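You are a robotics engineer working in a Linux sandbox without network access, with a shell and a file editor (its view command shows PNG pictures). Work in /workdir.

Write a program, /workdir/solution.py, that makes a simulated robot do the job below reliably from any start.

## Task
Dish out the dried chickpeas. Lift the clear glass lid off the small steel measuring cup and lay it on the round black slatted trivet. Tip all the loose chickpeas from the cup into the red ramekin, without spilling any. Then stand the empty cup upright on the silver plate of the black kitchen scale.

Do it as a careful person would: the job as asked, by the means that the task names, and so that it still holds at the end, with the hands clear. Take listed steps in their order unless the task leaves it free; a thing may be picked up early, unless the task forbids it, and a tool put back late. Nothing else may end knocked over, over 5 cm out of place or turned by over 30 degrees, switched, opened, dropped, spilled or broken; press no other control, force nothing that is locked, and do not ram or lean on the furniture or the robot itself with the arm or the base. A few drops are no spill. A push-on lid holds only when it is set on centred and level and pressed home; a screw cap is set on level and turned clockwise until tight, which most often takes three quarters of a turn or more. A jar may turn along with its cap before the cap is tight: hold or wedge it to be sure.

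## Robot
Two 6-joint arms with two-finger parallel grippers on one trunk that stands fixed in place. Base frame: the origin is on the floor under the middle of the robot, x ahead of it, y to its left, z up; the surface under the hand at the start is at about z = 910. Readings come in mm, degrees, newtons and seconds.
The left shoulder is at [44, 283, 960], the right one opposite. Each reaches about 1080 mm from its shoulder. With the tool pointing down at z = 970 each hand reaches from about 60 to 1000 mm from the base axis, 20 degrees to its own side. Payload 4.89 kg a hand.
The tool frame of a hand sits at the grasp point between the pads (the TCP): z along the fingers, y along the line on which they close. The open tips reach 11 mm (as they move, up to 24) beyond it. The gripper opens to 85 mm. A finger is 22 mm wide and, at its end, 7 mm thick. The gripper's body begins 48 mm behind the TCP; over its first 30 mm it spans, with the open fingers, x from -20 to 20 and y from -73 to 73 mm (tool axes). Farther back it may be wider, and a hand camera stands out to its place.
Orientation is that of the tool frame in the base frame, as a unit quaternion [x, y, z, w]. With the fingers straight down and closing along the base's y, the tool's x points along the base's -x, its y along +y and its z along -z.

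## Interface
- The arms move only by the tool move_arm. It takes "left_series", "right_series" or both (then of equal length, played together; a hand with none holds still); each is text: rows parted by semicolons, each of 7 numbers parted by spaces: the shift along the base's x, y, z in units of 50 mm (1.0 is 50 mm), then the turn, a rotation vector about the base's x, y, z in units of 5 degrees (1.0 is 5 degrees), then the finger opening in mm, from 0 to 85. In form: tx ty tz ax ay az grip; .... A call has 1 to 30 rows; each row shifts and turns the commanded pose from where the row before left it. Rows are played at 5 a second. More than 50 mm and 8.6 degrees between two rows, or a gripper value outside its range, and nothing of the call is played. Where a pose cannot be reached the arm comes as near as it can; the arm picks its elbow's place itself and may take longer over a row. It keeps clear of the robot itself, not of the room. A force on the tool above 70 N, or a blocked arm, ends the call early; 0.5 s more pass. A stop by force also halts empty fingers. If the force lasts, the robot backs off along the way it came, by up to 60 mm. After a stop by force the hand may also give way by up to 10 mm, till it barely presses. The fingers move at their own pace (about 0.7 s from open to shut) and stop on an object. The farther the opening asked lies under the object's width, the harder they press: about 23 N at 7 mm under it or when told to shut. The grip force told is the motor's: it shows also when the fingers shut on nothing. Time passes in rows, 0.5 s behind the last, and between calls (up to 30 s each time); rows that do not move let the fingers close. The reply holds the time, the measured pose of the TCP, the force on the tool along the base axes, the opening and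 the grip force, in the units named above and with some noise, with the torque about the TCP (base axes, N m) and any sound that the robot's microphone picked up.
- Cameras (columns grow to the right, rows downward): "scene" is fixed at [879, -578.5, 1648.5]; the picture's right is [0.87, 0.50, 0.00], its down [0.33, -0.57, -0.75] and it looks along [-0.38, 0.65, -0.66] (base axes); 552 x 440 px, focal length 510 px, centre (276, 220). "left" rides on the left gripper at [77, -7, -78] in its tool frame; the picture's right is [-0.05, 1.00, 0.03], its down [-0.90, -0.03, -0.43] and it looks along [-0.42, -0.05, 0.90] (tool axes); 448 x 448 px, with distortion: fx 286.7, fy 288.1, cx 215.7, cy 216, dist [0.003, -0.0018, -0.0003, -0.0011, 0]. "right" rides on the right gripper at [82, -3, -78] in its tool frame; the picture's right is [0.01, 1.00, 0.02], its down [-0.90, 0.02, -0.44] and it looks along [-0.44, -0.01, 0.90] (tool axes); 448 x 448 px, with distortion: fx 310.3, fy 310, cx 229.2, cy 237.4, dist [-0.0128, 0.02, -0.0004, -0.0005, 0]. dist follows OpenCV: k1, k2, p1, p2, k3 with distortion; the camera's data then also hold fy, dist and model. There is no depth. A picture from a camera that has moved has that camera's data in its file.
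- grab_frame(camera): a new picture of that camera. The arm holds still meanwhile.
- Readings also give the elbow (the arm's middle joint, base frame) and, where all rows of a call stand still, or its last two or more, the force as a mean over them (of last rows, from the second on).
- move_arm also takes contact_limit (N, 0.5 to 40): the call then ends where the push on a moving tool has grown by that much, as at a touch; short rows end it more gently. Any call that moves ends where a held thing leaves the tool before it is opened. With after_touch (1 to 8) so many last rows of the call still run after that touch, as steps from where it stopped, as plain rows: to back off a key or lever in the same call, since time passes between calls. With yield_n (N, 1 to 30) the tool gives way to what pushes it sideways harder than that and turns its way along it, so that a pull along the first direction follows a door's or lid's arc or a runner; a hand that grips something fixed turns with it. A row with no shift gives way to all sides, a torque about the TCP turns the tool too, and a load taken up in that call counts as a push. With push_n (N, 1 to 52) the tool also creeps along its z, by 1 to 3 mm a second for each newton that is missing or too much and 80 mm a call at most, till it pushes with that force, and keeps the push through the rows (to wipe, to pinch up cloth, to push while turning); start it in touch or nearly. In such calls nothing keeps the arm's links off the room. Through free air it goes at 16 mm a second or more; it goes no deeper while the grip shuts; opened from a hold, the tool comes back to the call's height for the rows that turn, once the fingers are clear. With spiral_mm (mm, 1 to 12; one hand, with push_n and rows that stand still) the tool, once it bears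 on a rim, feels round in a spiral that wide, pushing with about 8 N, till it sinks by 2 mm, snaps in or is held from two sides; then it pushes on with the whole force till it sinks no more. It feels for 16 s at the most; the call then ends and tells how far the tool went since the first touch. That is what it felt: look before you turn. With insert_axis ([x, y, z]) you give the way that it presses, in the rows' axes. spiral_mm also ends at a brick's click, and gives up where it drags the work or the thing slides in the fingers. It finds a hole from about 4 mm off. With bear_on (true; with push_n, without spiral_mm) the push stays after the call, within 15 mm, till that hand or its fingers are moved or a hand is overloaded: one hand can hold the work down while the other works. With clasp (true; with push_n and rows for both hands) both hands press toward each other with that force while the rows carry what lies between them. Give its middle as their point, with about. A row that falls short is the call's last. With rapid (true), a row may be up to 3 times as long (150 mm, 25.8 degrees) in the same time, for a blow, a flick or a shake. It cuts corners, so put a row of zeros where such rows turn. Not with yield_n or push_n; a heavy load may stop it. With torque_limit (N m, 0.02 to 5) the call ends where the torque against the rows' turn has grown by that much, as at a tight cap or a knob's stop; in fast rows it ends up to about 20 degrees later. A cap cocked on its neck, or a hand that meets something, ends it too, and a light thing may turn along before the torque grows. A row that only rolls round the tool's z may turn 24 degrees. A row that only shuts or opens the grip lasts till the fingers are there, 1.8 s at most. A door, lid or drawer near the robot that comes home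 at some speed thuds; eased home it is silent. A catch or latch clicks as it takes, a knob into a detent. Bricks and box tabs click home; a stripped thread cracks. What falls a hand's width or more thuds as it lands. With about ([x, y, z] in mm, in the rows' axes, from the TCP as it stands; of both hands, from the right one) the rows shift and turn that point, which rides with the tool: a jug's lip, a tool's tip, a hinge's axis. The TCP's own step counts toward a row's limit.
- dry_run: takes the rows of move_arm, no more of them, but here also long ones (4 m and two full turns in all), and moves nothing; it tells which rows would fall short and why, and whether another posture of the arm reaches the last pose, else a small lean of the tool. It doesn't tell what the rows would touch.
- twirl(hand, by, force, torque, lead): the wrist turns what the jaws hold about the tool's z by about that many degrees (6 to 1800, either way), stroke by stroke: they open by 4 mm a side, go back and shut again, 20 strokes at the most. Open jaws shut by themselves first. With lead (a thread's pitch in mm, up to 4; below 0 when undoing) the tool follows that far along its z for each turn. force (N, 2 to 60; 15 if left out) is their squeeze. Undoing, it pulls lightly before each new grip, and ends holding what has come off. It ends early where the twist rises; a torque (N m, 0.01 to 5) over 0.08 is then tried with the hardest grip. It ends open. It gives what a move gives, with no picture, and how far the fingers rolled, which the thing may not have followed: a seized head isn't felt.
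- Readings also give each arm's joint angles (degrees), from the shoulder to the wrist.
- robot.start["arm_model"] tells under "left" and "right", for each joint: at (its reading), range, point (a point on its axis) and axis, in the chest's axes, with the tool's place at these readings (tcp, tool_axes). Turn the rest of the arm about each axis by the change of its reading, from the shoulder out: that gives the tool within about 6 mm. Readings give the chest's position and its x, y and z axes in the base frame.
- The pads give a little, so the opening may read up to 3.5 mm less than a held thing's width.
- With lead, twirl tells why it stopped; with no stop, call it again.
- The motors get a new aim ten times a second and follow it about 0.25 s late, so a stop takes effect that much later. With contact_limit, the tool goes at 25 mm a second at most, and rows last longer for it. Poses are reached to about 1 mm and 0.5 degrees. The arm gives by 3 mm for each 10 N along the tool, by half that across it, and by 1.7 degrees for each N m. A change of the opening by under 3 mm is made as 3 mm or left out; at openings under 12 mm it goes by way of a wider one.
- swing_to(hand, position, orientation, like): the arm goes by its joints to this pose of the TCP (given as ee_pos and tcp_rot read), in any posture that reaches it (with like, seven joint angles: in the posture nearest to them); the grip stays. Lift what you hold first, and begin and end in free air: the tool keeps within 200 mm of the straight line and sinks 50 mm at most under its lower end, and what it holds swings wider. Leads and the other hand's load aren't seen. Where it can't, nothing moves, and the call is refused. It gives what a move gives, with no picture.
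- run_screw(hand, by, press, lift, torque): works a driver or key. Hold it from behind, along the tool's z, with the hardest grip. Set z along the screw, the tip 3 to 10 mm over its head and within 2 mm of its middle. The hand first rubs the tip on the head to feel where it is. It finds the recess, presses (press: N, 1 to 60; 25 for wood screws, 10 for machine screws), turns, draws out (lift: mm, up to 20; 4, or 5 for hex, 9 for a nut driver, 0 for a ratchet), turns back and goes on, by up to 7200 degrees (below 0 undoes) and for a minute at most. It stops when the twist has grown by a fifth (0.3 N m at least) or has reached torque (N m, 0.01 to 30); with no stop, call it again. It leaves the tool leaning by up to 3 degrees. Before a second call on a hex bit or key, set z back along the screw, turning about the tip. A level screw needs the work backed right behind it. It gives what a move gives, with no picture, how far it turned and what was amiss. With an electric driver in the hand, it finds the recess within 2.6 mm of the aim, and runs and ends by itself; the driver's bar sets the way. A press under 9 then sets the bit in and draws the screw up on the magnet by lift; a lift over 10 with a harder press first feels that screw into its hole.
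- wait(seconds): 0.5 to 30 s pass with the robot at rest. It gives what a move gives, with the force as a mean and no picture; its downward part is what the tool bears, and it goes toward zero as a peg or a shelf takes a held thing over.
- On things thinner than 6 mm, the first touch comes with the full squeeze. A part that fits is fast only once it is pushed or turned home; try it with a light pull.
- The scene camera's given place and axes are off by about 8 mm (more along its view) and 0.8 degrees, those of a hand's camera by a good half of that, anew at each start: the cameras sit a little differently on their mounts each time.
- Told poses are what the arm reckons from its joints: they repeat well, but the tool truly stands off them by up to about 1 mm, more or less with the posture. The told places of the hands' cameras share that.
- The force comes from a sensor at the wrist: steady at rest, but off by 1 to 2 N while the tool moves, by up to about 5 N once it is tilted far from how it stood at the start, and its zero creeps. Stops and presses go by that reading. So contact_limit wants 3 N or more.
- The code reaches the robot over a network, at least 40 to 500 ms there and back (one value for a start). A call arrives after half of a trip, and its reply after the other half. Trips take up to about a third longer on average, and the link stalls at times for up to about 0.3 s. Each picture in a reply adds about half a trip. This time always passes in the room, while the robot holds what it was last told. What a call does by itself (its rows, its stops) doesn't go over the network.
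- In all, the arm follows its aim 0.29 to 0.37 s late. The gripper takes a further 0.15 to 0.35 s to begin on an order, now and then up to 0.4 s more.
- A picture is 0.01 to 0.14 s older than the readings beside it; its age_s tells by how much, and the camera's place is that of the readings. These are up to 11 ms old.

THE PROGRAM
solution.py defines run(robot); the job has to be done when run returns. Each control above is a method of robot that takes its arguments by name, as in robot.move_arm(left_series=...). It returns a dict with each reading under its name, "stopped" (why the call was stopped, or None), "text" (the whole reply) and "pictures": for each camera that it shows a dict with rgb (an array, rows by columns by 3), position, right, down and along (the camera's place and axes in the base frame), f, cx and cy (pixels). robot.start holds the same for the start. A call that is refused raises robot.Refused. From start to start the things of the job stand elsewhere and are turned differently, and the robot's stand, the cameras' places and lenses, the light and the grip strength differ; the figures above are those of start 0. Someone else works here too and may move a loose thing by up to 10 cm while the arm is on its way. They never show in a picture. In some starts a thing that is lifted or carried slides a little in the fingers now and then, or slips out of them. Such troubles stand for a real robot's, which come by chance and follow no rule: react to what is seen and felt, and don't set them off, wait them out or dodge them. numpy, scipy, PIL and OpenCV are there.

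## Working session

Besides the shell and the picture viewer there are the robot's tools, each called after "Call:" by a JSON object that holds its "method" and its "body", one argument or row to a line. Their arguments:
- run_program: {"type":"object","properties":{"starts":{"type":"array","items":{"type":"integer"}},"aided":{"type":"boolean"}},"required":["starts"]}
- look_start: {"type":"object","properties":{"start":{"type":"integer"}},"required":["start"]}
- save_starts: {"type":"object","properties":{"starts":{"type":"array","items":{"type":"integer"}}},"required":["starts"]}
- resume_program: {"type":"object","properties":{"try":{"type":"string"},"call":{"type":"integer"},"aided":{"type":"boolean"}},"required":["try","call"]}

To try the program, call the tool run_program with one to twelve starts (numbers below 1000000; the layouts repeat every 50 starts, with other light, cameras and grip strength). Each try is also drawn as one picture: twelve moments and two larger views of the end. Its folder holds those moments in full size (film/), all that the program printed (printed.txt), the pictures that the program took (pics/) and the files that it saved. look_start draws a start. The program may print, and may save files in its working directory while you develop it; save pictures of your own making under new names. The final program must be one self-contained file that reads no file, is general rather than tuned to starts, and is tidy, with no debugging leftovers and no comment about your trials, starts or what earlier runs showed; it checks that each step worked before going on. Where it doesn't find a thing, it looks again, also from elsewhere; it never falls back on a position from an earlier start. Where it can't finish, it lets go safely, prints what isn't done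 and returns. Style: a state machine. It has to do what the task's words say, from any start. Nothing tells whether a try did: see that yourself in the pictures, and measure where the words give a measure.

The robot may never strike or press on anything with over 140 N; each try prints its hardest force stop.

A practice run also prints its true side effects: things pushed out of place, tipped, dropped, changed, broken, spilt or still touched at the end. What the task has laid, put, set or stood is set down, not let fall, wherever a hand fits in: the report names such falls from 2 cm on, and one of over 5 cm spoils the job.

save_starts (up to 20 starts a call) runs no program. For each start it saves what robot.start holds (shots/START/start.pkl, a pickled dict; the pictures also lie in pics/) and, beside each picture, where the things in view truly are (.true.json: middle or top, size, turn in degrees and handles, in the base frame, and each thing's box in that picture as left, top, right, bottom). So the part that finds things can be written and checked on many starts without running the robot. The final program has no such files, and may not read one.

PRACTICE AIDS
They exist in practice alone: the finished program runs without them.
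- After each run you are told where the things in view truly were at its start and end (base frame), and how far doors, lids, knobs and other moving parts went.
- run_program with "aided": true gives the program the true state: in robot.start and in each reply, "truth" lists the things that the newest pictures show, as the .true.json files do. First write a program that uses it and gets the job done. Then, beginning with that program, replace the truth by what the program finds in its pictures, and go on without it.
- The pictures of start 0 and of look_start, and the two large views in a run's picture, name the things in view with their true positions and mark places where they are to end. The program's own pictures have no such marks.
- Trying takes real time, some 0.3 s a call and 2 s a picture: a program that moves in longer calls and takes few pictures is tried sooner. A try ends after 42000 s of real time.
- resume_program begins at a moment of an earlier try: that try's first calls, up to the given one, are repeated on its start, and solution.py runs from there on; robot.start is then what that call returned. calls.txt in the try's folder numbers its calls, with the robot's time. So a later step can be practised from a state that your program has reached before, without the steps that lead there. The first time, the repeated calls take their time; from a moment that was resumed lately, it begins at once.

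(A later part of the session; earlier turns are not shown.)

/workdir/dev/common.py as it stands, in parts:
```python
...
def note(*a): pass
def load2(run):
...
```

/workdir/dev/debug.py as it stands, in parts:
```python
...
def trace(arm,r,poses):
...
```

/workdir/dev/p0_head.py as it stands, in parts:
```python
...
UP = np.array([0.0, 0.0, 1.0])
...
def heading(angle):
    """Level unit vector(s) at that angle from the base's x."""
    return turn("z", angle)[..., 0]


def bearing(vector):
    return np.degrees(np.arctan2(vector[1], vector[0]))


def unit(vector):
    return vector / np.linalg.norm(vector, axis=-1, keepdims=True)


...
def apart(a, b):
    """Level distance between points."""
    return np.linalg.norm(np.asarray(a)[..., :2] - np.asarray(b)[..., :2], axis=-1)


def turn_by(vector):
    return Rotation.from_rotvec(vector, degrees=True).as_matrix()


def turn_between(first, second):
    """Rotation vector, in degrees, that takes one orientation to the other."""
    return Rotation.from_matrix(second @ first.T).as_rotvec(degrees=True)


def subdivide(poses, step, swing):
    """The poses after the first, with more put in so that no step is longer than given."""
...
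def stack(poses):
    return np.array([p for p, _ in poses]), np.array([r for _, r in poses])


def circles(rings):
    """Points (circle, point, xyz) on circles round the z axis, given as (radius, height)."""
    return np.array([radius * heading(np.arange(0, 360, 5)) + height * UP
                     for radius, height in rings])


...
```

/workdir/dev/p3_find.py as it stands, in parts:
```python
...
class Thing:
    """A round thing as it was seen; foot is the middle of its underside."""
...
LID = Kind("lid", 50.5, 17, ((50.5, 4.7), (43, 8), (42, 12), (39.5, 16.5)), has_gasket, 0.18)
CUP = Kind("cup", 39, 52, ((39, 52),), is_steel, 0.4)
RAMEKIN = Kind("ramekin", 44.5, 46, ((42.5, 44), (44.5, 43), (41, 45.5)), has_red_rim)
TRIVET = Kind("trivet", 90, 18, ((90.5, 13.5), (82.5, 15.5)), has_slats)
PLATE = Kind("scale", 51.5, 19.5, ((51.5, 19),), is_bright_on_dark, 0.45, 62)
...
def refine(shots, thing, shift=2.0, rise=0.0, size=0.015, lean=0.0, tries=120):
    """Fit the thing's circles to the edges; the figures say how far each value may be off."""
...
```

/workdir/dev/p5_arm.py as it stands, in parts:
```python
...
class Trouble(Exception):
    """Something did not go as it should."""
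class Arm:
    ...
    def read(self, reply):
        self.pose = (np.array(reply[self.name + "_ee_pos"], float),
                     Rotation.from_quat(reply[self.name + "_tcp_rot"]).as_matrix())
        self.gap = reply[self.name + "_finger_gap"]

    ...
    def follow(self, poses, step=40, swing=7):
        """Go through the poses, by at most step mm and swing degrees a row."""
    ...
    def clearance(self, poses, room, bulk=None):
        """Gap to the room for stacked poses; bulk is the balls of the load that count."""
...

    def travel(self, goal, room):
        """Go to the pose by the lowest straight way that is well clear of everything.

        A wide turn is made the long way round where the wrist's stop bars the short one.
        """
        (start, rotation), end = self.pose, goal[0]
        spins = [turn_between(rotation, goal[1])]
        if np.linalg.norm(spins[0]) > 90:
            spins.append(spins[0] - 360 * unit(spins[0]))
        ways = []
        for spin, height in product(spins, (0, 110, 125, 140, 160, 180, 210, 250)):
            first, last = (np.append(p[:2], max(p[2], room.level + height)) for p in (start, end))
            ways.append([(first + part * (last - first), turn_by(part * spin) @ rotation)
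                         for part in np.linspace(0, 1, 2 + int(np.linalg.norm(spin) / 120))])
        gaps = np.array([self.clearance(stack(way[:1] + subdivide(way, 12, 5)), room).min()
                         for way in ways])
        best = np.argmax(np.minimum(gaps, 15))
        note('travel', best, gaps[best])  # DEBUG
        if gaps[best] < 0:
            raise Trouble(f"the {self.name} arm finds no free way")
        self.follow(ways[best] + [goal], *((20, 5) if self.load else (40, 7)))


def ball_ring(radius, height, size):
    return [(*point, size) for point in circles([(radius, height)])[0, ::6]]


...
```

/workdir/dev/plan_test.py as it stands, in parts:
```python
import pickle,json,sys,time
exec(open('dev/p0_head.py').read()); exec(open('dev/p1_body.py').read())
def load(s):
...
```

```bash
cd /workdir && cat dev/p2_cam.py dev/p3_find.py
```

```text
# ---------------------------------------------------------------------------- cameras

def edge_field(light):
    """For each pixel the way across its edge (a unit vector at twice that angle) and its slope."""
    gx, gy = (cv2.Sobel(light, cv2.CV_32F, *order, scale=1 / 8) for order in ((1, 0), (0, 1)))
    xx, yy, xy = ((a * b).mean(axis=2) for a, b in ((gx, gx), (gy, gy), (gx, gy)))
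    return np.dstack([xx - yy, 2 * xy]) / (xx + yy + 1e-9)[..., None], np.sqrt(xx + yy)


class Mount:
    """How far a hand camera truly sits off its told place: turn and shift in its own axes."""

    def __init__(self):
        self.error = np.zeros(6)


class Shot:
    """A hand camera's picture, with what is needed to look up points of the room in it."""

    def __init__(self, picture, mount, tool):
        self.mount, self.tool = mount, tool
        self.rgb = picture["rgb"].astype(np.float32)
        self.told_place = np.array(picture["position"], float)
        self.told_axes = np.array([picture[key] for key in ("right", "down", "along")], float).T
        self.focal = np.array([picture["f"], picture.get("fy", picture["f"])], float)
        self.middle = np.array([picture["cx"], picture["cy"]], float)
        self.dist = np.array(picture.get("dist", np.zeros(5)), float)
        self.light = np.log(cv2.GaussianBlur(self.rgb, (0, 0), 0.7) + 12)
        self.grey = self.light.mean(axis=2)
        across, slope = edge_field(self.light)
        self.sharp = slope / (slope + 0.06)
        self.edges = across * self.sharp[..., None]
        self.free = np.ones(self.grey.shape, np.float32)
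        for *centre, radius in Body.GRIPPER:
            self.hide(tool[0] + tool[1] @ centre + (radius + 4) * BALL)

    def frame(self, error=None):
        error = self.mount.error if error is None else error
        return self.told_place + self.told_axes @ error[3:], self.told_axes @ turn_by(error[:3])

    @property
    def place(self):
        return self.frame()[0]

    def project(self, points):
        place, axes = self.frame()
        local = (points - place) @ axes
        x, y = (np.clip(local[..., i] / np.maximum(local[..., 2], 1), -1.5, 1.5) for i in (0, 1))
        k1, k2, p1, p2, k3 = self.dist
        square = np.minimum(x * x + y * y, 2)
        gain = 1 + square * (k1 + square * (k2 + square * k3))
        bent = np.stack([x * gain + 2 * p1 * x * y + p2 * (square + 2 * x * x),
                         y * gain + 2 * p2 * x * y + p1 * (square + 2 * y * y)], axis=-1)
        return bent * self.focal + self.middle

    def hide(self, points):
        """Mark the pixels behind a body with these corners as showing nothing of the room."""
        points = points[(points - self.place) @ self.told_axes[:, 2] > 10]
        if len(points):
            corners = self.project(points).round().astype(np.int32)
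            cv2.fillConvexPoly(self.free, cv2.convexHull(corners), 0)

    def sample(self, points, *layers):
        """The values of each layer (an array as large as the picture) at a grid of points."""
        pixels = self.project(points).astype(np.float32)
        return [cv2.remap(layer, pixels, None, cv2.INTER_LINEAR) for layer in layers]


class Chart:
    """A level grid: its rows run along the base's x, its columns along y."""

    def __init__(self, cell, low=(240, -520), high=(1120, 560)):
        self.cell, self.low = cell, np.array(low, float)
        self.xy = np.stack(np.meshgrid(*(np.arange(a, b, cell, dtype=float)
                                         for a, b in zip(low, high)), indexing="ij"), axis=-1)

    def points(self, z):
        return np.dstack([self.xy, np.full(self.xy.shape[:2], z)])

    def draw(self, shot, z, layer):
        """The shot as seen from straight above if all it shows lay at that height; and its mask."""
        values, free = shot.sample(self.points(z), layer, shot.free)
        return values, cv2.erode((free > 0.99).astype(np.uint8), np.ones((5, 5), np.uint8)) > 0

    def pattern(self, shot, z):
        """The fine pattern of the drawn shot, without its lighting; and its mask."""
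        grey, seen = self.draw(shot, z, shot.grey)
        weight = seen.astype(np.float32)
        fine, coarse = (cv2.GaussianBlur(grey * weight, (0, 0), width / self.cell)
                        / (cv2.GaussianBlur(weight, (0, 0), width / self.cell) + 1e-6)
                        for width in (1.3, 5.0))
        return (fine - coarse) * weight, seen


def match_counter(shots, level, cell, search):
    """Spots of the counter's pattern seen twice: (shot, shot, ray, ray), rays in camera axes."""
    chart = Chart(cell)
    half, slack = int(22 / cell), int(np.ceil(search / cell))
    box = np.ones((2 * half + 1,) * 2, np.uint8)
    patterns, usable = [], []
    for shot in shots:
        pattern, seen = chart.pattern(shot, level)
        plain = seen & (np.abs(pattern) < 0.15) & (apart(chart.xy, shot.place) < 450)
        patterns.append(np.clip(pattern, -0.06, 0.06))
        usable.append(cv2.erode(plain.astype(np.uint8), box) > 0)
    lattice = np.zeros_like(usable[0])
    edge = half + slack
    lattice[edge:-edge - 1:half, edge:-edge - 1:half] = True
    matches = []
    for a, b in combinations(range(len(shots)), 2):
        frames = shots[a].frame(), shots[b].frame()
        for i, j in np.argwhere(lattice & usable[a] & usable[b]):
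            fit = cv2.matchTemplate(patterns[b][i - edge:i + edge + 1, j - edge:j + edge + 1],
                                    patterns[a][i - half:i + half + 1, j - half:j + half + 1],
                                    cv2.TM_CCOEFF_NORMED)
            k, m = np.unravel_index(fit.argmax(), fit.shape)
            if fit[k, m] < 0.55 or min(k, m) == 0 or max(k, m) == 2 * slack:
                continue
            shift = cell * (np.array([k + summit(*fit[k - 1:k + 2, m]),
                                      m + summit(*fit[k, m - 1:m + 2])]) - slack)
            spots = np.append(chart.xy[i, j], level), np.append(chart.xy[i, j] + shift, level)
            matches.append((a, b, *((spot - place) @ axes
                                    for spot, (place, axes) in zip(spots, frames))))
    return matches


def summit(before, at, after):
    """Where a parabola through three evenly spaced values peaks, from the middle one."""
    return 0.5 * (after - before) / max(2 * at - before - after, 1e-9)


def calibrate(shots, level):
    """Set the mounts' errors so that all shots agree on the counter; return its height, or None."""
    mounts = list(dict.fromkeys(shot.mount for shot in shots))
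    owner = [mounts.index(shot.mount) for shot in shots]
    spread = np.concatenate([np.tile([0.5, 0.5, 0.5, 4.0, 4.0, 7.0], len(mounts)),
                             np.tile([0.04] * 3 + [0.35] * 3, len(shots))])

    def misfit(values):
        errors = values[1:].reshape(-1, 6)
        places, axes = stack([shot.frame(errors[owner[k]] + errors[len(mounts) + k])
                              for k, shot in enumerate(shots)])
        spots = []
        for index, rays in ((first, first_rays), (second, second_rays)):
            ways = np.einsum("nij,nj->ni", axes[index], rays)
            spots.append(places[index] + ways * ((values[0] - places[index, 2]) / ways[:, 2])[:, None])
        return (spots[0] - spots[1])[:, :2]

    values = np.append(level, np.zeros(len(spread)))
    for cell, search, tolerances in ((2.0, 32, (16, 8, 4, 2)), (1.25, 5, (2, 1, 0.6))):
        matches = match_counter(shots, values[0], cell, search)
        if len(matches) < 80:
            return None
        first, second, first_rays, second_rays = (np.array(column) for column in zip(*matches))
        for tolerance in tolerances:
            weight = 1 / tolerance / (1 + dot(misfit(values), misfit(values)) / tolerance ** 2)
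            values = least_squares(
                lambda v: np.append(misfit(v) * weight[:, None], v[1:] / spread), values,
                x_scale=np.append(5.0, spread), method="lm", max_nfev=3 * (len(values) + 1)).x
        for mount, error in zip(mounts, values[1:].reshape(-1, 6)):
            mount.error = error
    agreed = np.linalg.norm(misfit(values), axis=1) < 1.0
    counts = np.bincount(np.append(first[agreed], second[agreed]), minlength=len(shots))
    tied = np.bincount(owner, counts >= 10)
    STAT.append((len(matches), agreed.mean().round(2), np.median(np.linalg.norm(misfit(values), axis=1)).round(2), counts, (values[1:]/spread)[12:].std().round(2)))  # DEBUG
    return values[0] if agreed.mean() > 0.5 and tied.min() >= 3 else None


# ---------------------------------------------------------------------------- round things

@dataclass(frozen=True)
class Kind:
    """A sort of round thing: its usual size, the circles (radius, height) that its edges draw,
    and a test of its colours that gives 1 or more where they are right."""
    name: str
    radius: float
    height: float
    circles: tuple
    looks: object = None
    least: float = 0.3          # the least share of its circles that has to show
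    skirt: float = 0.0          # how far the rest of it reaches beyond the radius


@dataclass(frozen=True, eq=False)
class Thing:
    """A round thing as it was seen; foot is the middle of its underside."""
    kind: Kind
    foot: np.ndarray
    axes: np.ndarray
    size: float = 1.0
    score: float = 0.0

    def at(self, local):
        return self.foot + self.size * np.asarray(local) @ self.axes.T

    @property
    def top(self):
        return self.at(self.kind.height * UP)

    @property
    def radius(self):
        return self.size * self.kind.radius

    @property
    def lean(self):
        return np.degrees(np.arccos(np.clip(self.axes[2, 2], -1, 1)))

    def into(self, pose):
        """The thing as seen from that pose's frame."""
        return replace(self, foot=(self.foot - pose[0]) @ pose[1], axes=pose[1].T @ self.axes)

    def out_of(self, pose):
        return replace(self, foot=pose[0] + pose[1] @ self.foot, axes=pose[1] @ self.axes)


def tones(shots, thing, *rings):
    """Colours along these circles of a thing, at the places where all of them are in view."""
    samples = [shot.sample(thing.at(circles(rings)), shot.light, shot.free) for shot in shots]
    return np.concatenate([light[:, free.min(axis=0) > 0.99] for light, free in samples], axis=1)


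def tint(colours, channel):
    return 1.5 * (colours[..., channel] - colours.mean(axis=-1))


def share(flags):
    return flags.sum() / (flags.size + 4)


def has_gasket(shots, lid):
    blue = tint(tones(shots, lid, (43, 6), (43, 7.5), (42, 8), (48, 4), (35, 17)), 2)
    return share(blue[:3].max(axis=0) - blue[3:].max(axis=0) > 0.08) / 0.15


def has_red_rim(shots, ramekin):
    red = tint(tones(shots, ramekin, (34, 44), *((radius, 44) for radius in range(40, 48))), 0)
    return share(red[1:].max(axis=0) - red[0] > 0.12) / 0.45


def is_steel(shots, cup):
    rim = tones(shots, cup, (39, 52), (40.5, 52), (42, 52), (44, 52))
    coloured = np.maximum(tint(rim, 0) - 0.4, tint(rim, 2) - 0.3).max(axis=0) > 0
    return share(~coloured) / 0.8


def has_slats(shots, trivet):
    points = trivet.at(circles([(radius, 17) for radius in range(20, 80, 7)]))
    samples = [shot.sample(points, shot.edges, shot.free) for shot in shots]
    aligned = sum(np.linalg.norm(edges[free > 0.99].sum(axis=0)) for edges, free in samples)
    return aligned / (sum(free.sum() for _, free in samples) + 30) / 0.13


def is_bright_on_dark(shots, plate):
    inside, outside = tones(shots, plate, (46, 19), (57, 19)).mean(axis=-1)
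    return share(inside - outside > 0.2) / 0.7


LID = Kind("lid", 50.5, 17, ((50.5, 4.7), (43, 8), (42, 12), (39.5, 16.5)), has_gasket, 0.18)
CUP = Kind("cup", 39, 52, ((39, 52),), is_steel, 0.4)
RAMEKIN = Kind("ramekin", 44.5, 46, ((42.5, 44), (44.5, 43), (41, 45.5)), has_red_rim)
TRIVET = Kind("trivet", 90, 18, ((90.5, 13.5), (82.5, 15.5)), has_slats)
PLATE = Kind("scale", 51.5, 19.5, ((51.5, 19),), is_bright_on_dark, 0.45, 62)
BYSTANDERS = (Kind("large bowl", 74, 92, ((73.5, 87), (71.5, 91.5), (69, 89.5))),
              Kind("small bowl", 65, 70, ((58, 67), (63.5, 68))),
              Kind("pan", 100, 130, ((98, 127.5),), least=0.35))


def outline(shots, lines):
    """How well sets of lines (set, line, point, xyz) run along edges in the shots: 0 to 1."""
    total, seen = 0.0, 0.15 * lines[0, ..., 0].size
    for shot in shots:
        pixels = shot.project(lines).astype(np.float32)
        u, v = unit(np.gradient(pixels, axis=2) + 1e-6).reshape(len(lines), -1, 2).transpose(2, 0, 1)
        edges, free = (cv2.remap(layer, pixels.reshape(len(lines), -1, 2), None, cv2.INTER_LINEAR)
                       for layer in (shot.edges, shot.free))
        total += dot(edges[..., 0] * (v * v - u * u) - edges[..., 1] * 2 * u * v, free)
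        seen += free.sum(axis=1)
    return total / seen


def showing(shots, thing):
    """The shots that show a good part of the thing."""
    rim = thing.at(circles(thing.kind.circles[:1]))
    return [shot for shot in shots if shot.sample(rim, shot.free)[0].mean() > 0.3]


def refine(shots, thing, shift=2.0, rise=0.0, size=0.015, lean=0.0, tries=120):
    """Fit the thing's circles to the edges; the figures say how far each value may be off."""
    spread = np.array([shift, shift, rise, size, lean, lean])
    local = circles(thing.kind.circles)
    chance = np.random.default_rng(0)
    best = np.zeros(6)
    for reach in (1.0, 0.6, 0.35, 0.2, 0.1):
        values = best + reach * spread * np.vstack([np.zeros(6), chance.normal(size=(tries, 6))])
        axes = thing.axes @ turn("x", values[:, 4]) @ turn("y", values[:, 5])
        feet = (thing.foot + values[:, :3] @ thing.axes.T
                + thing.kind.height * (thing.axes[:, 2] - axes[:, :, 2]))
        sizes = thing.size + values[:, 3]
        scores = outline(shots, feet[:, None, None]
                         + local @ (axes * sizes[:, None, None]).transpose(0, 2, 1)[:, None])
        k = np.argmax(scores)
        best = values[k]
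    return Thing(thing.kind, feet[k], axes[k], sizes[k], scores[k])


def circle_map(shots, chart, radius, z):
    """For each cell of the chart: how well a level circle round it runs along edges."""
    half = int(1.06 * radius / chart.cell) + 3
    rows, columns = np.mgrid[-half:half + 1, -half:half + 1] * chart.cell
    band = np.exp(-0.5 * ((np.hypot(rows, columns) - radius) / (0.5 + 0.015 * radius)) ** 2)
    band /= band.sum()
    twice = 2 * np.arctan2(rows, columns)
    field = np.zeros(chart.xy.shape[:2] + (3,), np.float32)
    for shot in shots:
        light, seen = chart.draw(shot, z, shot.light)
        across, slope = edge_field(light)
        field += np.dstack([across * (seen * slope / (slope + 0.06))[..., None], seen])
    first, second, seen = (cv2.filter2D(field[..., i], -1, band * wave, borderType=cv2.BORDER_CONSTANT)
                           for i, wave in enumerate((np.cos(twice), np.sin(twice), 1.0)))
    return (first + second) / (seen + 0.2 * np.sqrt(len(shots)))


def find_all(shots, kind, floor, near=None, within=130):
    """Things of that kind standing at height floor, the clearest first."""
    reach = within + 1.1 * kind.radius
    chart = Chart(2.0) if near is None else Chart(1.0, near[:2] - reach, near[:2] + reach)
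    fit = np.mean([circle_map(shots, chart, radius, floor + height)
                   for radius, height in kind.circles[:2]], axis=0)
    if near is not None:
        fit[apart(chart.xy, near) > within] = 0
    peaks = (fit == ndimage.maximum_filter(fit, int(40 / chart.cell))) & (fit > 0.4 * kind.least)
    found = []
    for spot in chart.xy[peaks][np.argsort(-fit[peaks])[:8]]:
        thing = Thing(kind, np.append(spot, floor), np.eye(3))
        views = showing(shots, thing)
        STAT.append([spot, fit[tuple(((spot-chart.low)/chart.cell).round().astype(int))], kind.looks(views, thing) if views and kind.looks else 0, None, 0])  # DEBUG
        if views and (kind.looks is None or kind.looks(views, thing) > 0.5):
            thing = refine(views, thing)
            STAT[-1][3:] = thing, kind.looks(views, thing) if kind.looks else 1  # DEBUG
            if thing.score > kind.least and (kind.looks is None or kind.looks(views, thing) >= 1):
                found.append(thing)
    return sorted(found, key=lambda thing: -thing.score)


def with_handle(shots, cup):
    """The cup with its x axis along its handle, or None where no handle shows."""
    sides = np.array([[(x, side * 7.4, 50.5) for x in range(50, 104, 2)]
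                      for side in (-1, 1)])
    ways = turn("z", np.arange(0, 360, 0.5))
    scores = outline(shots, cup.foot + cup.size * sides @ ways.transpose(0, 2, 1)[:, None])
    STAT.append((scores.max(), np.roll(scores, -scores.argmax())[40:-40].max()))  # DEBUG
    return replace(cup, axes=ways[scores.argmax()]) if scores.max() > 0.2 else None


def fit_held_cup(shot, cup):
    """Where the cup sits now, from its rim and the edge of its bottom."""
    rim = replace(CUP, circles=((39.2, 52), (38.2, 52), (36.5, 52)))
    bottom = replace(CUP, circles=((35.5, 1), (37, 1)))
    cup = refine([shot], replace(cup, kind=rim), shift=3, rise=1.5, size=0, tries=500)
    cup = refine([shot], replace(cup, kind=bottom), shift=0, size=0, lean=6, tries=300)
    return replace(cup, kind=CUP)


def grainy_area(shot, vessel):
    """How much of the smooth vessel's inside shows round grains, in mm^2."""
    opening = shot.project(vessel.at(circles([(0.85 * vessel.kind.radius, vessel.kind.height)])[0]))
    inside = cv2.fillConvexPoly(np.zeros(shot.grey.shape), opening.round().astype(np.int32), 1)
    scale = shot.focal[0] / np.linalg.norm(vessel.foot - shot.place)
    down, right = (slope * inside * scale
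                   for slope in np.gradient(cv2.GaussianBlur(shot.grey, (0, 0), 1.3 * scale)))
    xx, yy, xy = (cv2.GaussianBlur(a * b, (0, 0), 3.5 * scale)
                  for a, b in ((right, right), (down, down), (right, down)))
    all_ways = np.sqrt(np.maximum(xx + yy - np.hypot(xx - yy, 2 * xy), 0))
    STAT.append(all_ways.max())  # DEBUG
    return (all_ways > 0.03).sum() / scale ** 2
```

```bash
cd /workdir && cat dev/debug.py dev/summ.py dev/common.py dev/x1.py; ls; ls runs 2>/dev/null | tail -40
```

```text
import pickle, time
STAT=[]; LOG=[]; TRUTH={}; LAST={}
np.set_printoptions(suppress=True,linewidth=200,precision=1)
NAMES={'lid':'glass jar lid','cup':'measuring cup','ramekin':'ramekin','trivet':'trivetT','scale':'scale plateT'}
def note(*a):
    with open('trace.txt','a') as f: print(*[('%.2f'%x if isinstance(x,(float,np.floating)) else x) for x in a],file=f)
def soak(r):
    TRUTH.update({t['name']+('T' if 'top' in t else ''):t for t in r.get('truth') or []})
def trace(arm,r,poses):
    ex=''
    for k,t in TRUTH.items():
        if 'lump' in k or 'button' in k: continue
        c=np.array(t.get('centre',t.get('top')))
        if arm.load and NAMES[arm.load.kind.name]==k: ex+=f" inhand {arm.pose[1].T@(c-arm.pose[0])} tilt {t.get('tilt')}"
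        elif k in LAST and np.linalg.norm(c-LAST[k])>1.5: ex+=f' MOVED {k} {c-LAST[k]} yaw {t.get("yaw")} tilt {t.get("tilt")}'
        LAST[k]=c
    n=arm.name
    note(' ',n[0],r['clock'],len(poses),arm.pose[0].round(),'err',np.linalg.norm(arm.pose[0]-poses[-1][0]),'gap',arm.gap,'F',r[n+'_force'],ex,(r['stopped'] or '')[:70],[(k,r[k]) for k in r if not k.startswith(('left','right','chest','stopped')) and k not in ('text','clock','truth','pictures')] or '')
def keep(arm,shot):
    LOG.append((sys._getframe(2).f_code.co_name,arm.name,LAST['pic'],arm.pose,arm.load and (arm.load.kind.name,arm.load.foot,arm.load.axes),list(TRUTH.values())))
    note('  shot',len(LOG)-1,*(('held',CUP_GRIP@arm.load.top,(CUP_GRIP@arm.load.axes)[:2,2]*57.3,arm.load.score) if arm.load and arm.load.kind is CUP else ()))
def judge(t,found=(),shots=None):
    T=TRUTH.get(NAMES[t.kind.name]); e=''
    if T:
        c=np.array(T.get('centre',T.get('top')))
        if t.kind is CUP: c=c-42.5*heading(T['yaw'])
        e='ERR %s'%((t.top if 'top' in T else (t.top+t.foot)/2)-c)
    note('  seen',t.kind.name,t.foot,'size',t.size,'lean',t.lean,'yaw',bearing(t.axes[:,0]),'score',t.score,*(('looks',t.kind.looks(showing(shots,t),t),'second',max([0.]+[f.score for f in found if f is not t])) if shots else ()),e)
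import sys
class Spy:
    def __init__(s,r): s.r=r; s.start=r.start; s.Refused=r.Refused; soak(r.start)
    def __getattr__(s,n):
        def f(**k):
            r=getattr(s.r,n)(**k); soak(r)
            if n=='grab_frame': LAST['pic']=r['pictures'][k['camera']]
            return r
        return f
def debug_run(robot):
    job=Job(Spy(robot))
    try: job.run()
    finally:
        pickle.dump(LOG,open('log.pkl','wb'))
        pickle.dump((job.room and job.room.level,job.left.mount.error,job.right.mount.error),open('cal.pkl','wb'))
        if job.room: note('others',[(t.kind.name,t.foot.round(),round(float(t.score),2)) for t in job.room.others]); cv2.imwrite('clutter.png',((job.room.to_clutter<0)*255).astype(np.uint8)[::-1,::-1])
import sys,glob,re,numpy as np
np.set_printoptions(suppress=True,linewidth=200,precision=2)
runs=sorted([r for p in sys.argv[1:] for r in glob.glob(f'/workdir/runs/{p}_*')],key=lambda r:int(r.split('start')[1])); K={}
for r in runs:
    t=open(r+'/trace.txt').read(); f=lambda p:[float(x) for x in re.findall(p,t)]
    print(r.split('/')[-1],'gaps',[round(x) for x in f(r'choice \D+ \d+ (\S+)')],'trav',min(f(r'travel \d+ (\S+)') or [0]),'left',[round(x) for x in f(r'left over (\S+)')],'arr',[round(x) for x in f(r'arrived (\S+)')],'set',f(r'set \w+ \[.* (\S+) *\]'),'oth',''.join(x[0] for x in re.findall(r"\('(pan|large|small)",t)),re.findall(r'(?:TROUBLE|not spotted) (.*)',t),[m for m in re.findall(r'MOVED (.*?) yaw',t)])
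    for m in re.finditer(r'seen (\w+) .*size (\S+) .* score (\S+) looks (\S+) second (\S+)(?: ERR \[(.*)\])?',t):
        e=np.array(m[6].split(),float) if m[6] else np.zeros(3)
        K.setdefault(m[1],[]).append([float(m[2]),float(m[3]),float(m[4]),float(m[3])-float(m[5]),np.hypot(*e[:2]),abs(e[2])])
for k,v in K.items(): print(k,'min size/score/looks/lead',np.min(v,0)[:4],'max size/exy/ez',np.max(v,0)[[0,4,5]])
import pickle,glob,sys,time,os
STAT=[]
for f in sorted(glob.glob('/workdir/dev/p[0-9]_*.py')): exec(compile(open(f).read(),f,'exec'))
sys.path.insert(0,'/workdir/dev'); from mont import mont
np.set_printoptions(suppress=True,linewidth=200,precision=2)
def TT(tr): return {t['name']+('T' if 'top' in t else ''):t for t in tr}
def loadlog(run):
    L=pickle.load(open(run+'/log.pkl','rb')); M={'left':Mount(),'right':Mount()}; S=[]
    for tag,name,pic,pose,gap,tr in L:
        s=Shot(pic,M[name],pose); s.tag,s.name,s.T,s.gap=tag,name,TT(tr),gap; S.append(s)
    lv=None
    if os.path.exists(f'dev/cal/{os.path.basename(run)}.pkl'):
        lv,M['left'].error,M['right'].error=pickle.load(open(f'dev/cal/{os.path.basename(run)}.pkl','rb'))
    return S,M,lv
RUNS=sorted(glob.glob('runs/00[45]_*'),key=lambda r:int(r.split('start')[1]))
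def note(*a): pass
def load2(run):
    L=pickle.load(open(run+'/log.pkl','rb')); M={'left':Mount(),'right':Mount()}; S=[]
    lv,M['left'].error,M['right'].error=pickle.load(open(run+'/cal.pkl','rb'))
    for tag,name,pic,pose,load,tr in L:
        s=Shot(pic,M[name],pose); s.tag,s.name,s.T,s.load,s.pic=tag,name,TT(tr),None,pic; S.append(s)
        if load:
            s.load=h=Thing({'lid':LID,'cup':CUP}[load[0]],load[1],load[2]).out_of(pose); s.free0=s.free.copy()
            s.hide(h.at(circles([(h.kind.radius + 3, h.kind.circles[0][1])])))
    return S,M,lv

def run(robot):
    robot=Spy(robot); st=dict(robot.start); st['pictures']={n:robot.grab_frame(camera=n)['pictures'][n] for n in('left','right')}
    st['arm_model']=MODEL; robot.start=st
    J=Job(robot); J.right.let_go(); J.right.shift(60*UP); J.to_do.discard(LAY)
    J.left.mount.error,J.right.mount.error=np.array(CAL[1]),np.array(CAL[2]); shots=[]
    for arm in (J.right,J.left):
        J.make_way(arm)
        for x,y,yaw,slant in SURVEY: arm.follow([arm.viewing(np.array([x,arm.side*y,COUNTER]),facing(arm.side*yaw,slant),440)]); shots.append(arm.look())
    J.room=Room(shots,CAL[0],{k:find_all(shots,k,CAL[0]+f)[0] for k,f in((PLATE,0),(TRIVET,0),(RAMEKIN,0),(LID,18),(CUP,0))})
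    J.survey=J.decide; J.run()

MODEL={'left': {'at': [2.84, -5.23, 0.0, 80.8, 75.47, 89.99, 2.84], 'range': [[-170.0, 170.0], [-95.0, 112.0], [0.0, 0.0], [2.0, 164.0], [-66.0, 273.0], [-170.0, 170.0], [-175.0, 175.0]], 'point': [[60.0, 420.0, 0.0], [53.2, 282.2, 0.0], [53.2, 282.2, 0.0], [20.9, 414.9, 423.2], [400.1, 396.1, 520.9], [393.8, 269.3, 520.9], [493.5, 264.3, 420.8]], 'axis': [[0.0, 0.0, -1.0], [0.0496, 0.9988, 0.0], [0.0, 0.0, 0.0], [0.0496, 0.9988, 0.0], [-0.0496, -0.9988, 0.0], [0.9988, -0.0496, -0.0017], [0.0017, 0.0001, 1.0]], 'slides': [False, False, False, False, False, False, False], 'tcp': [493.3, 264.3, 278.7], 'tool_axes': [[-1.0, 0.0001, 0.0017], [0.0001, 1.0, -0.0001], [-0.0017, -0.0001, -1.0]]}, 'right': {'at': [22.67, 0.83, 0.0, 78.59, 79.53, 89.97, 22.64], 'range': [[-170.0, 170.0], [-95.0, 112.0], [0.0, 0.0], [2.0, 164.0], [-66.0, 273.0], [-170.0, 170.0], [-175.0, 175.0]], 'point': [[60.0, -420.0, 0.0], [6.8, -292.7, 0.0], [6.8, -292.7, 0.0], [63.0, -411.2, 425.0], [418.6, -262.6, 496.9], [369.6, -145.5, 496.9], [462.1, -106.8, 397.1]], 'axis': [[0.0, 0.0, 1.0], [-0.3854, 0.9228, 0.0], [0.0, 0.0, 0.0], [-0.3854, 0.9228, 0.0], [0.3854, -0.9228, 0.0], [-0.9228, -0.3854, -0.0019], [0.0016, 0.0012, -1.0]], 'slides': [False, False, False, False, False, False, False], 'tcp': [462.3, -106.6, 255.0], 'tool_axes': [[-1.0, -0.0005, -0.0016], [-0.0005, 1.0, 0.0012], [0.0016, 0.0012, -1.0]]}}
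CAL=(919.0514082332091, [-0.0681394335209258, 0.4744776194843691, 0.2247367704941042, 2.520597821536022, -2.482019479058372, 11.46881239281327], [0.026936659003157778, 0.6274446520418256, 0.11078767937942077, -10.52986812432487, 0.495472873651982, 7.608574700947412])
dev
pics
runs
shots
solution.py
start0
v
002_start0
003_start0
004_start1
004_start5
005_start10
005_start11
005_start13
005_start16
005_start19
005_start2
005_start3
005_start4
005_start6
005_start7
005_start8
005_start9
006_start0
006_start13
007_start13
008_start13
009_start0
009_start11
009_start12
009_start14
009_start15
009_start16
009_start17
009_start18
009_start19
009_start4
009_start51
009_start52
010_start11
011_start16
012_start19
013_start19
014_start19
015_start19
```

```bash
cd /workdir && ls runs/009_start19 runs/009_start19/film runs/015_start19; cat runs/009_start19/trace.txt | cut -c1-220 | tail -70
```

```text
runs/009_start19:
cal.pkl
calls.txt
clutter.png
film
film.png
log.pkl
pics
printed.txt
solution.py
trace.txt

runs/009_start19/film:
00_0s.png
01_13s.png
02_30s.png
03_42s.png
04_65s.png
05_81s.png
06_103s.png
07_117s.png
08_131s.png
09_146s.png
10_175s.png
11_190s.png

runs/015_start19:
calls.txt
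film
film.png
pics
printed.txt
solution.py
trace.txt
travel 0 45.04
  r 153.20 11 [ 744.  -97. 1070.] err 0.91 gap 85.10 F [-0.1, 1.0, 0.2]   
  shot 29
  seen cup [731.1 -41.2 919.1] size 0.99 lean 0.00 yaw 0.00 score 0.55 looks 1.21 second 0.44 ERR [-0.4 -0.7  0.9]
travel 0 45.66
  r 156.80 13 [ 747.  -48. 1085.] err 1.18 gap 85.10 F [0.0, -0.4, 0.3]   
  shot 30
travel 0 44.65
  r 159.80 11 [ 724. -105. 1070.] err 1.51 gap 85.10 F [-0.4, 0.5, 0.5]   
  shot 31
  seen cup [731.6 -40.7 919.1] size 1.00 lean 0.00 yaw 0.00 score 0.55 looks 1.22 second 0.00 ERR [ 0.  -0.2  1. ]
  seen cup [731.6 -40.7 919.1] size 1.00 lean 0.00 yaw -87.50 score 0.55 ERR [ 0.  -0.2  1. ]
choice take the cup 2 -23.86 -13.33
TROUBLE there is no room to take the cup
STATE recover
STATE decide
STATE take_cup
travel 0 45.78
  r 162.80 10 [ 746.  -52. 1086.] err 1.24 gap 85.10 F [0.0, -0.3, 0.7]   
  shot 32
travel 0 45.00
  r 165.80 11 [ 708. -100. 1070.] err 0.67 gap 85.10 F [-0.5, 0.2, 0.4]   
  shot 33
  seen cup [731.2 -41.4 919.1] size 0.99 lean 0.00 yaw 0.00 score 0.54 looks 1.22 second 0.43 ERR [-0.4 -0.9  0.8]
  seen cup [731.2 -41.4 919.1] size 0.99 lean 0.00 yaw -88.00 score 0.54 ERR [-0.4 -0.9  0.8]
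choice take the cup 2 -24.24 -14.19
TROUBLE there is no room to take the cup
STATE recover
STATE decide
STATE take_cup
travel 0 45.75
  r 169.00 11 [ 745.  -52. 1086.] err 1.03 gap 85.10 F [-0.2, 0.1, 0.2]   
  shot 34
travel 0 44.62
  r 172.10 11 [ 707. -100. 1069.] err 0.39 gap 85.10 F [-0.3, 0.5, 0.2]   
  shot 35
  seen cup [731.1 -41.2 919.1] size 0.99 lean 0.00 yaw 0.00 score 0.56 looks 1.22 second 0.43 ERR [-0.4 -0.7  0.8]
  seen cup [731.1 -41.2 919.1] size 0.99 lean 0.00 yaw -88.50 score 0.56 ERR [-0.4 -0.7  0.8]
choice take the cup 2 -24.25 -14.73
TROUBLE there is no room to take the cup
STATE recover
STATE decide
STATE take_cup
travel 0 44.61
  r 175.30 11 [ 745.  -52. 1085.] err 1.24 gap 85.10 F [0.1, -0.1, 0.5]   
  shot 36
travel 0 44.62
  r 178.30 11 [ 708. -100. 1070.] err 0.67 gap 85.10 F [-0.8, 0.2, 0.4]   
  shot 37
  seen cup [731.3 -40.4 919.1] size 1.00 lean 0.00 yaw 0.00 score 0.55 looks 1.22 second 0.44 ERR [-0.3  0.1  1.2]
  seen cup [731.3 -40.4 919.1] size 1.00 lean 0.00 yaw -88.50 score 0.55 ERR [-0.3  0.1  1.2]
choice take the cup 2 -23.60 -14.67
TROUBLE there is no room to take the cup
STATE recover
STATE decide
STATE take_cup
travel 0 45.25
  r 181.50 11 [ 745.  -52. 1087.] err 0.30 gap 85.10 F [-0.3, 0.1, 1.0]   
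  shot 38
travel 0 45.26
  r 184.60 11 [ 708.  -99. 1070.] err 0.60 gap 85.10 F [-0.5, 0.6, 0.7]   
  shot 39
  seen cup [731.  -40.4 919.1] size 1.00 lean 0.00 yaw 0.00 score 0.53 looks 1.22 second 0.42 ERR [-0.5  0.1  1.2]
  seen cup [731.  -40.4 919.1] size 1.00 lean 0.00 yaw -88.00 score 0.53 ERR [-0.5  0.1  1.2]
choice take the cup 2 -23.59 -14.39
TROUBLE there is no room to take the cup
STATE give_up
STATE finish
  r 189.60 20 [ 349. -460. 1240.] err 0.86 gap 85.10 F [0.1, 0.7, 0.6]   
others [('small bowl', array([ 503., -235.,  919.]), 0.61), ('pan', array([833., 395., 919.]), 0.58), ('large bowl', array([633., -94., 919.]), 0.47), ('small bowl', array([ 646., -296.,  919.]), 0.46)]
```

View /workdir/runs/009_start19/film.png

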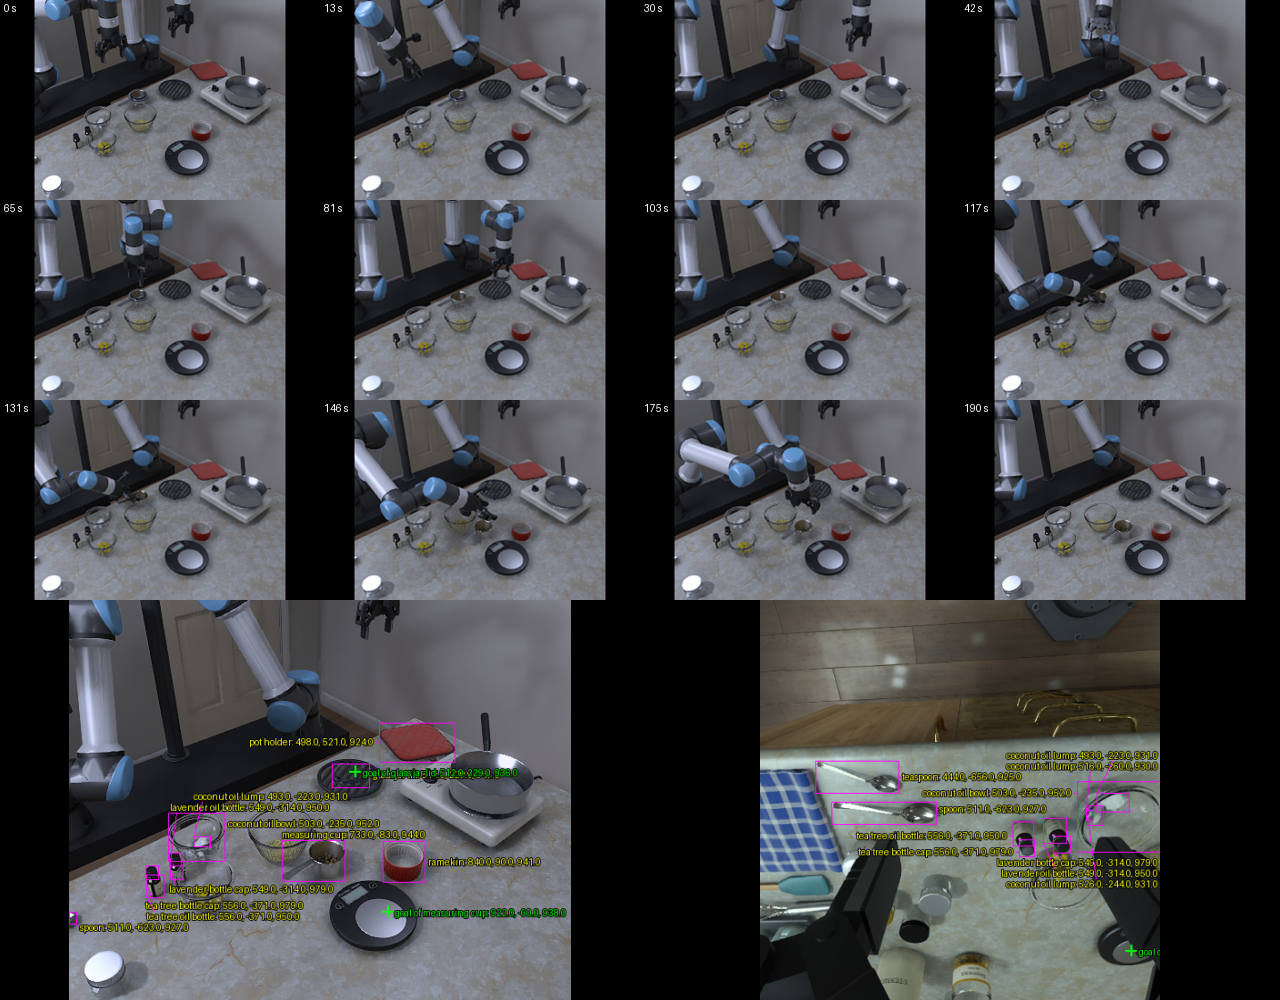

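```bash
cd /workdir && cat runs/009_start19/trace.txt | cut -c1-260 | sed -n 45,150p
```

```text
  seen lid [480.9   4.8 970.8] size 0.99 lean 1.77 yaw -0.00 score 0.48 ERR [-1.1 -0.4  0.2]
choice take the lid 6 9.76 9.77
travel 0 17.74
  l 69.20 16 [ 481.    5. 1019.] err 0.58 gap 85.10 F [0.2, 0.5, 0.3]   
  shot 16
  seen lid [480.    4.7 971.1] size 0.98 lean 0.00 yaw 0.00 score 0.43 looks 3.16 second 0.21 ERR [-2.  -0.3  0.4]
  l 73.10 17 [481.   5. 987.] err 6.40 gap 85.10 F [0.2, -0.3, 1.4]  stopped in row 16 (left hand): the force on the tool changed by as muc 
lid touch True [-0.2  0.4 -0.6]
  l 74.30 2 [481.   5. 990.] err 0.28 gap 85.10 F [-0.2, -0.1, 0.1]   
  l 75.80 2 [481.   5. 990.] err 0.20 gap 79.20 F [-0.1, 0.1, 0.8]   
  l 77.50 5 [ 480.    6. 1015.] err 0.70 gap 79.20 F [0.1, -0.1, -2.2]  inhand [-1.5  0.3 11.8] tilt 0  
STATE decide
STATE lay_lid
travel 0 22.28
  l 81.30 15 [ 554.  230. 1057.] err 0.49 gap 78.30 F [-0.6, -0.7, -2.0]  inhand [-1.3  0.1 15.9] tilt 0  
  shot 17
  seen trivet [511.8 228.  919.1] size 1.00 lean 0.00 yaw 0.00 score 0.46 looks 1.48 second 0.00 ERR [-0.2 -1.   1.1]
travel 0 42.94
  l 83.60 7 [ 512.  228. 1001.] err 0.46 gap 78.30 F [-0.3, 0.2, -1.9]  inhand [-1.1  0.7 15.4] tilt 0  
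  shot 18
  seen trivet [513.1 227.9 919.1] size 1.01 lean 0.00 yaw 0.00 score 0.51 looks 1.19 second 0.00 ERR [ 1.1 -1.1  1.2]
  l 85.10 3 [512. 229. 974.] err 0.63 gap 78.30 F [-0.2, -0.3, -1.7]  inhand [-0.9  0.1 15.4] tilt 0  
  l 87.80 15 [513. 229. 960.] err 12.41 gap 78.30 F [0.1, -0.4, -0.9]  inhand [-1.4  0.3 15.1] tilt 0 stopped in row 11 (left hand): the force on the tool changed by as muc 
set True [0.9 0.2 3.4]
  l 89.30 2 [513. 229. 960.] err 0.10 gap 85.10 F [0.0, -0.2, 0.5]   
  l 90.80 4 [ 512.  229. 1005.] err 0.42 gap 85.10 F [-0.4, 0.2, -0.6]   
STATE check_lid
travel 0 33.78
  l 92.60 5 [ 503.  232. 1072.] err 0.47 gap 85.10 F [-0.3, 0.0, -0.4]   
  shot 19
  seen trivet [512.2 228.3 919.1] size 1.00 lean 0.00 yaw 0.00 score 0.54 looks 1.57 second 0.00 ERR [ 0.2 -0.7  1.1]
travel 0 83.94
  l 94.30 4 [ 519.  232. 1055.] err 0.74 gap 85.10 F [-0.5, 0.2, 0.7]   
  shot 20
travel 0 83.42
  l 98.40 16 [ 511.  234. 1055.] err 1.05 gap 85.10 F [0.4, -0.8, -0.1]   
  shot 21
  seen lid [513.3 228.1 937.1] size 0.99 lean 0.00 yaw 0.00 score 0.33 looks 3.87 second 0.20 ERR [-0.7 -0.9  0.5]
STATE decide
STATE take_cup
  l 102.80 16 [ 349.  459. 1241.] err 1.16 gap 85.10 F [0.4, -0.3, -0.3]   
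travel 0 87.38
  r 106.70 16 [ 494.   -6. 1087.] err 0.91 gap 85.10 F [-0.1, -0.1, 0.8]   
  shot 22
travel 0 66.94
  r 109.80 11 [ 458.  -54. 1069.] err 0.43 gap 85.10 F [-0.5, 0.7, 0.0]   
  shot 23
  seen cup [482.3   4.7 919.1] size 0.99 lean 0.00 yaw 0.00 score 0.60 looks 1.22 second 0.47 ERR [ 0.  -0.8  0.9]
  seen cup [482.3   4.7 919.1] size 0.99 lean 0.00 yaw -89.50 score 0.60 ERR [ 0.  -0.8  0.9]
choice take the cup 8 12.79 12.79
travel 0 15.01
  r 112.10 7 [478. -31. 992.] err 0.42 gap 85.10 F [-0.8, 0.3, 0.9]   
  shot 24
  seen cup [482.1   4.3 919.1] size 1.00 lean 0.00 yaw 0.00 score 0.66 looks 1.18 second 0.00 ERR [-0.2 -1.2  1. ]
  r 115.00 10 [483.   5. 965.] err 0.62 gap 85.10 F [-0.9, 0.0, 0.3]   
  r 116.50 2 [483.   5. 965.] err 0.32 gap 79.20 F [-0.2, 0.0, 1.6]   
  r 118.00 8 [ 482.    4. 1008.] err 20.71 gap 55.20 F [-0.7, 0.5, 0.0]  inhand [-71.8  -1.   11.8] tilt 0 stopped in row 5 (right hand): the held thing left the tool; the comma 
TROUBLE the cup slipped out of the fingers
STATE recover
  r 121.30 2 [ 482.    4. 1008.] err 0.17 gap 85.10 F [-0.7, 0.6, 0.0]   
  r 122.80 4 [ 482.    4. 1049.] err 0.28 gap 85.10 F [-0.8, 0.6, -0.4]   
STATE decide
STATE take_cup
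travel 0 56.01
  r 125.60 10 [ 496.   -6. 1086.] err 0.40 gap 85.10 F [-0.3, 0.2, 0.3]   
  shot 25
travel 0 66.94
  r 128.60 11 [ 459.  -54. 1070.] err 0.48 gap 85.10 F [-0.3, 0.8, 0.6]   
  shot 26
  seen cup [483.9  12.6 919.1] size 0.99 lean 0.00 yaw 0.00 score 0.58 looks 1.22 second 0.00 ERR [ 0.2 -0.4  0.9]
  seen cup [483.9  12.6 919.1] size 0.99 lean 0.00 yaw -98.50 score 0.58 ERR [ 0.2 -0.4  0.9]
choice take the cup 11 10.97 10.97
travel 1 33.46
  r 131.00 7 [481. -23. 992.] err 0.20 gap 85.10 F [-0.9, 0.1, 0.9]   
  shot 27
  seen cup [484.   12.1 919.1] size 0.99 lean 0.00 yaw 0.00 score 0.65 looks 1.18 second 0.00 ERR [ 0.3 -0.9  0.9]
  r 134.10 11 [484.  13. 965.] err 0.69 gap 85.10 F [-0.7, 0.0, 0.8]   
  r 135.80 2 [484.  13. 965.] err 0.22 gap 78.80 F [0.1, -0.2, 1.4]   
  r 138.10 8 [ 484.   13. 1029.] err 0.41 gap 78.80 F [-0.5, 0.6, -0.3]  inhand [-42.2  -2.9 -21.5] tilt 0  
STATE decide
STATE pour
travel 4 21.05
  r 142.40 23 [ 768.  -39. 1079.] err 47.18 gap 55.20 F [-0.6, 0.2, 0.7]  inhand [-139.8  -17.9   40.1] tilt 0 stopped in row 19 (right hand): the held thing left the tool; the comm 
TROUBLE the cup slipped out of the fingers
STATE recover
  r 145.70 2 [ 768.  -39. 1080.] err 0.24 gap 85.10 F [-1.1, 0.2, 0.7]   
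  r 147.20 4 [ 768.  -39. 1119.] err 0.37 gap 85.10 F [-0.6, 0.6, 0.0]   
STATE decide
STATE take_cup
travel 0 69.38
  r 150.10 11 [ 780.  -50. 1086.] err 0.88 gap 85.10 F [-0.3, 0.1, 0.8]   
  shot 28
travel 0 45.04
  r 153.20 11 [ 744.  -97. 1070.] err 0.91 gap 85.10 F [-0.1, 1.0, 0.2]   
  shot 29
  seen cup [731.1 -41.2 919.1] size 0.99 lean 0.00 yaw 0.00 score 0.55 looks 1.21 second 0.44 ERR [-0.4 -0.7  0.9]
travel 0 45.66
  r 156.80 13 [ 747.  -48. 1085.] err 1.18 gap 85.10 F [0.0, -0.4, 0.3]   
  shot 30
travel 0 44.65
  r 159.80 11 [ 724. -105. 1070.] err 1.51 gap 85.10 F [-0.4, 0.5, 0.5]   
  shot 31
  seen cup [731.6 -40.7 919.1] size 1.00 lean 0.00 yaw 0.00 score 0.55 looks 1.22 second 0.00 ERR [ 0.  -0.2  1. ]
  seen cup [731.6 -40.7 919.1] size 1.00 lean 0.00 yaw -87.50 score 0.55 ERR [ 0.  -0.2  1. ]
choice take the cup 2 -23.86 -13.33
TROUBLE there is no room to take the cup
```

```bash
cd /workdir && cp -r dev /tmp/dev_backup1 && python - <<'E'
import re
def sub(f,a,b):
    s=open(f).read(); assert s.count(a)==1,(f,a,s.count(a)); open(f,'w').write(s.replace(a,b))
sub('dev/p0_head.py','''def circles(rings):''','''def choices(*ranges):
    """Every combination of the values, as one flat array for each range."""
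    return np.array(list(product(*ranges)), float).T


def circles(rings):''')
s=open('dev/p5_arm.py').read()
a=s.index('    def travel('); b=s.index('def ball_ring')
s=s[:a]+'''    def ways_to(self, goal, level):
        """Ways to the pose, the lowest first: a load goes round things rather than over them.

        A wide turn may be made the long way round, as the wrist's stop can bar the short one.
        """
        (start, rotation), end = self.pose, goal[0]
        spins = [turn_between(rotation, goal[1])]
        if np.linalg.norm(spins[0]) > 90:
            spins.append(spins[0] - 360 * unit(spins[0]))
        bows = (0, 50, -50, 100, -100, 150, -150) if self.load else (0,)
        aside = heading(bearing(end - start) + 90)
        for spin, height, bow in product(spins, (0, 110, 125, 140, 160, 180, 210, 250), bows):
            first, last = (np.append(p[:2], max(p[2], level + height)) for p in (start, end))
            parts = np.linspace(0, 1, 2 + int(np.linalg.norm(spin) / 120) + abs(bow) // 15)
            yield [(first + part * (last - first) + bow * np.sin(np.pi * part) * aside,
                    turn_by(part * spin) @ rotation) for part in parts]

    def travel(self, goal, room):
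        """Go to the pose by the first way that is well clear of everything, else the clearest."""
        best, widest = None, 0
        for way in self.ways_to(goal, room.level):
            gap = self.clearance(stack(way[:1] + subdivide(way, 12, 5)), room).min()
            if gap > widest:
                best, widest = way, gap
            if gap >= 15:
                break
        if best is None:
            raise Trouble(f"the {self.name} arm finds no free way")
        note('travel', len(best), widest, 'mid', (best[len(best) // 2][0] - room.level * UP).round())  # DEBUG
        self.follow(best + [goal], *((20, 5) if self.load else (40, 7)))


'''+s[b:]
open('dev/p5_arm.py','w').write(s)
E
sed -n 1,12p dev/p6_job.py
```

```text
# ---------------------------------------------------------------------------- the job

COUNTER = 910.0         # about; the survey measures it
# Views of the survey for the left arm (the right one's are mirrored): x, y, yaw, slant.
SURVEY = ((760, 80, 0, 30), (780, 300, 0, 30), (560, 250, 0, 10), (520, 200, 90, 0),
          (700, 240, 90, 0), (700, -40, 125, -20), (480, 0, 125, -5))
# The tool in the frame of the held cup, whose x points to the lip that is poured over.
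CUP_GRIP = turn("z", 180) @ turn("y", 53) @ DOWN

LAY = "laying the lid on the trivet"
POUR = "tipping the chickpeas into the ramekin"
STAND = "standing the cup on the scale"
```

```bash
cd /workdir && cat > dev/t_conf.py <<'E'
exec(open('dev/common.py').read())
import re
K={k.name:k for k in (LID,CUP,RAMEKIN,TRIVET,PLATE)}
rng=np.random.default_rng(1); R={}
for run in sorted(glob.glob('runs/009_*')):
    S,M,lv=load2(run); last=None
    for l in open(run+'/trace.txt'):
        m=re.match(r'\s+seen (\w+) \[(.*?)\] size (\S+) .* score (\S+)',l)
        if m: last=Thing(K[m[1]],np.array(m[2].split(),float),np.eye(3),float(m[3]),float(m[4]))
        m=re.match(r'\s+shot (\d+)',l)
        if m and S[int(m[1])].tag=='confirm':
            s=S[int(m[1])]
            t=refine([s],last,shift=2.5,size=0.005)
            neg=[]
            for d in (10,15,25,40,70,100):
                o=replace(last,foot=last.foot+d*heading(rng.uniform(0,360)))
                n=refine([s],o,shift=2.5,size=0.005); neg.append(n.score if apart(n.foot,last.foot)>3 else 0)
            R.setdefault(last.kind.name,[]).append([t.score,t.score/last.score,apart(t.foot,last.foot),*neg])
for k,v in R.items(): print(k,K[k].least,len(v),'min',np.min(v,0)[:2],'max',np.max(v,0)[2:])
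E
python dev/t_conf.py
```

```text
lid 0.18 13 min [0.43 0.89] max [1.81 0.33 0.31 0.23 0.08 0.1  0.06]
trivet 0.3 12 min [0.46 0.95] max [2.4  0.26 0.29 0.15 0.15 0.14 0.13]
cup 0.4 16 min [0.52 0.82] max [2.27 0.52 0.38 0.18 0.16 0.14 0.11]
ramekin 0.3 14 min [0.4  0.78] max [2.02 0.   0.46 0.17 0.07 0.08 0.03]
scale 0.45 10 min [0.67 0.91] max [0.88 0.24 0.24 0.22 0.18 0.09 0.09]
```

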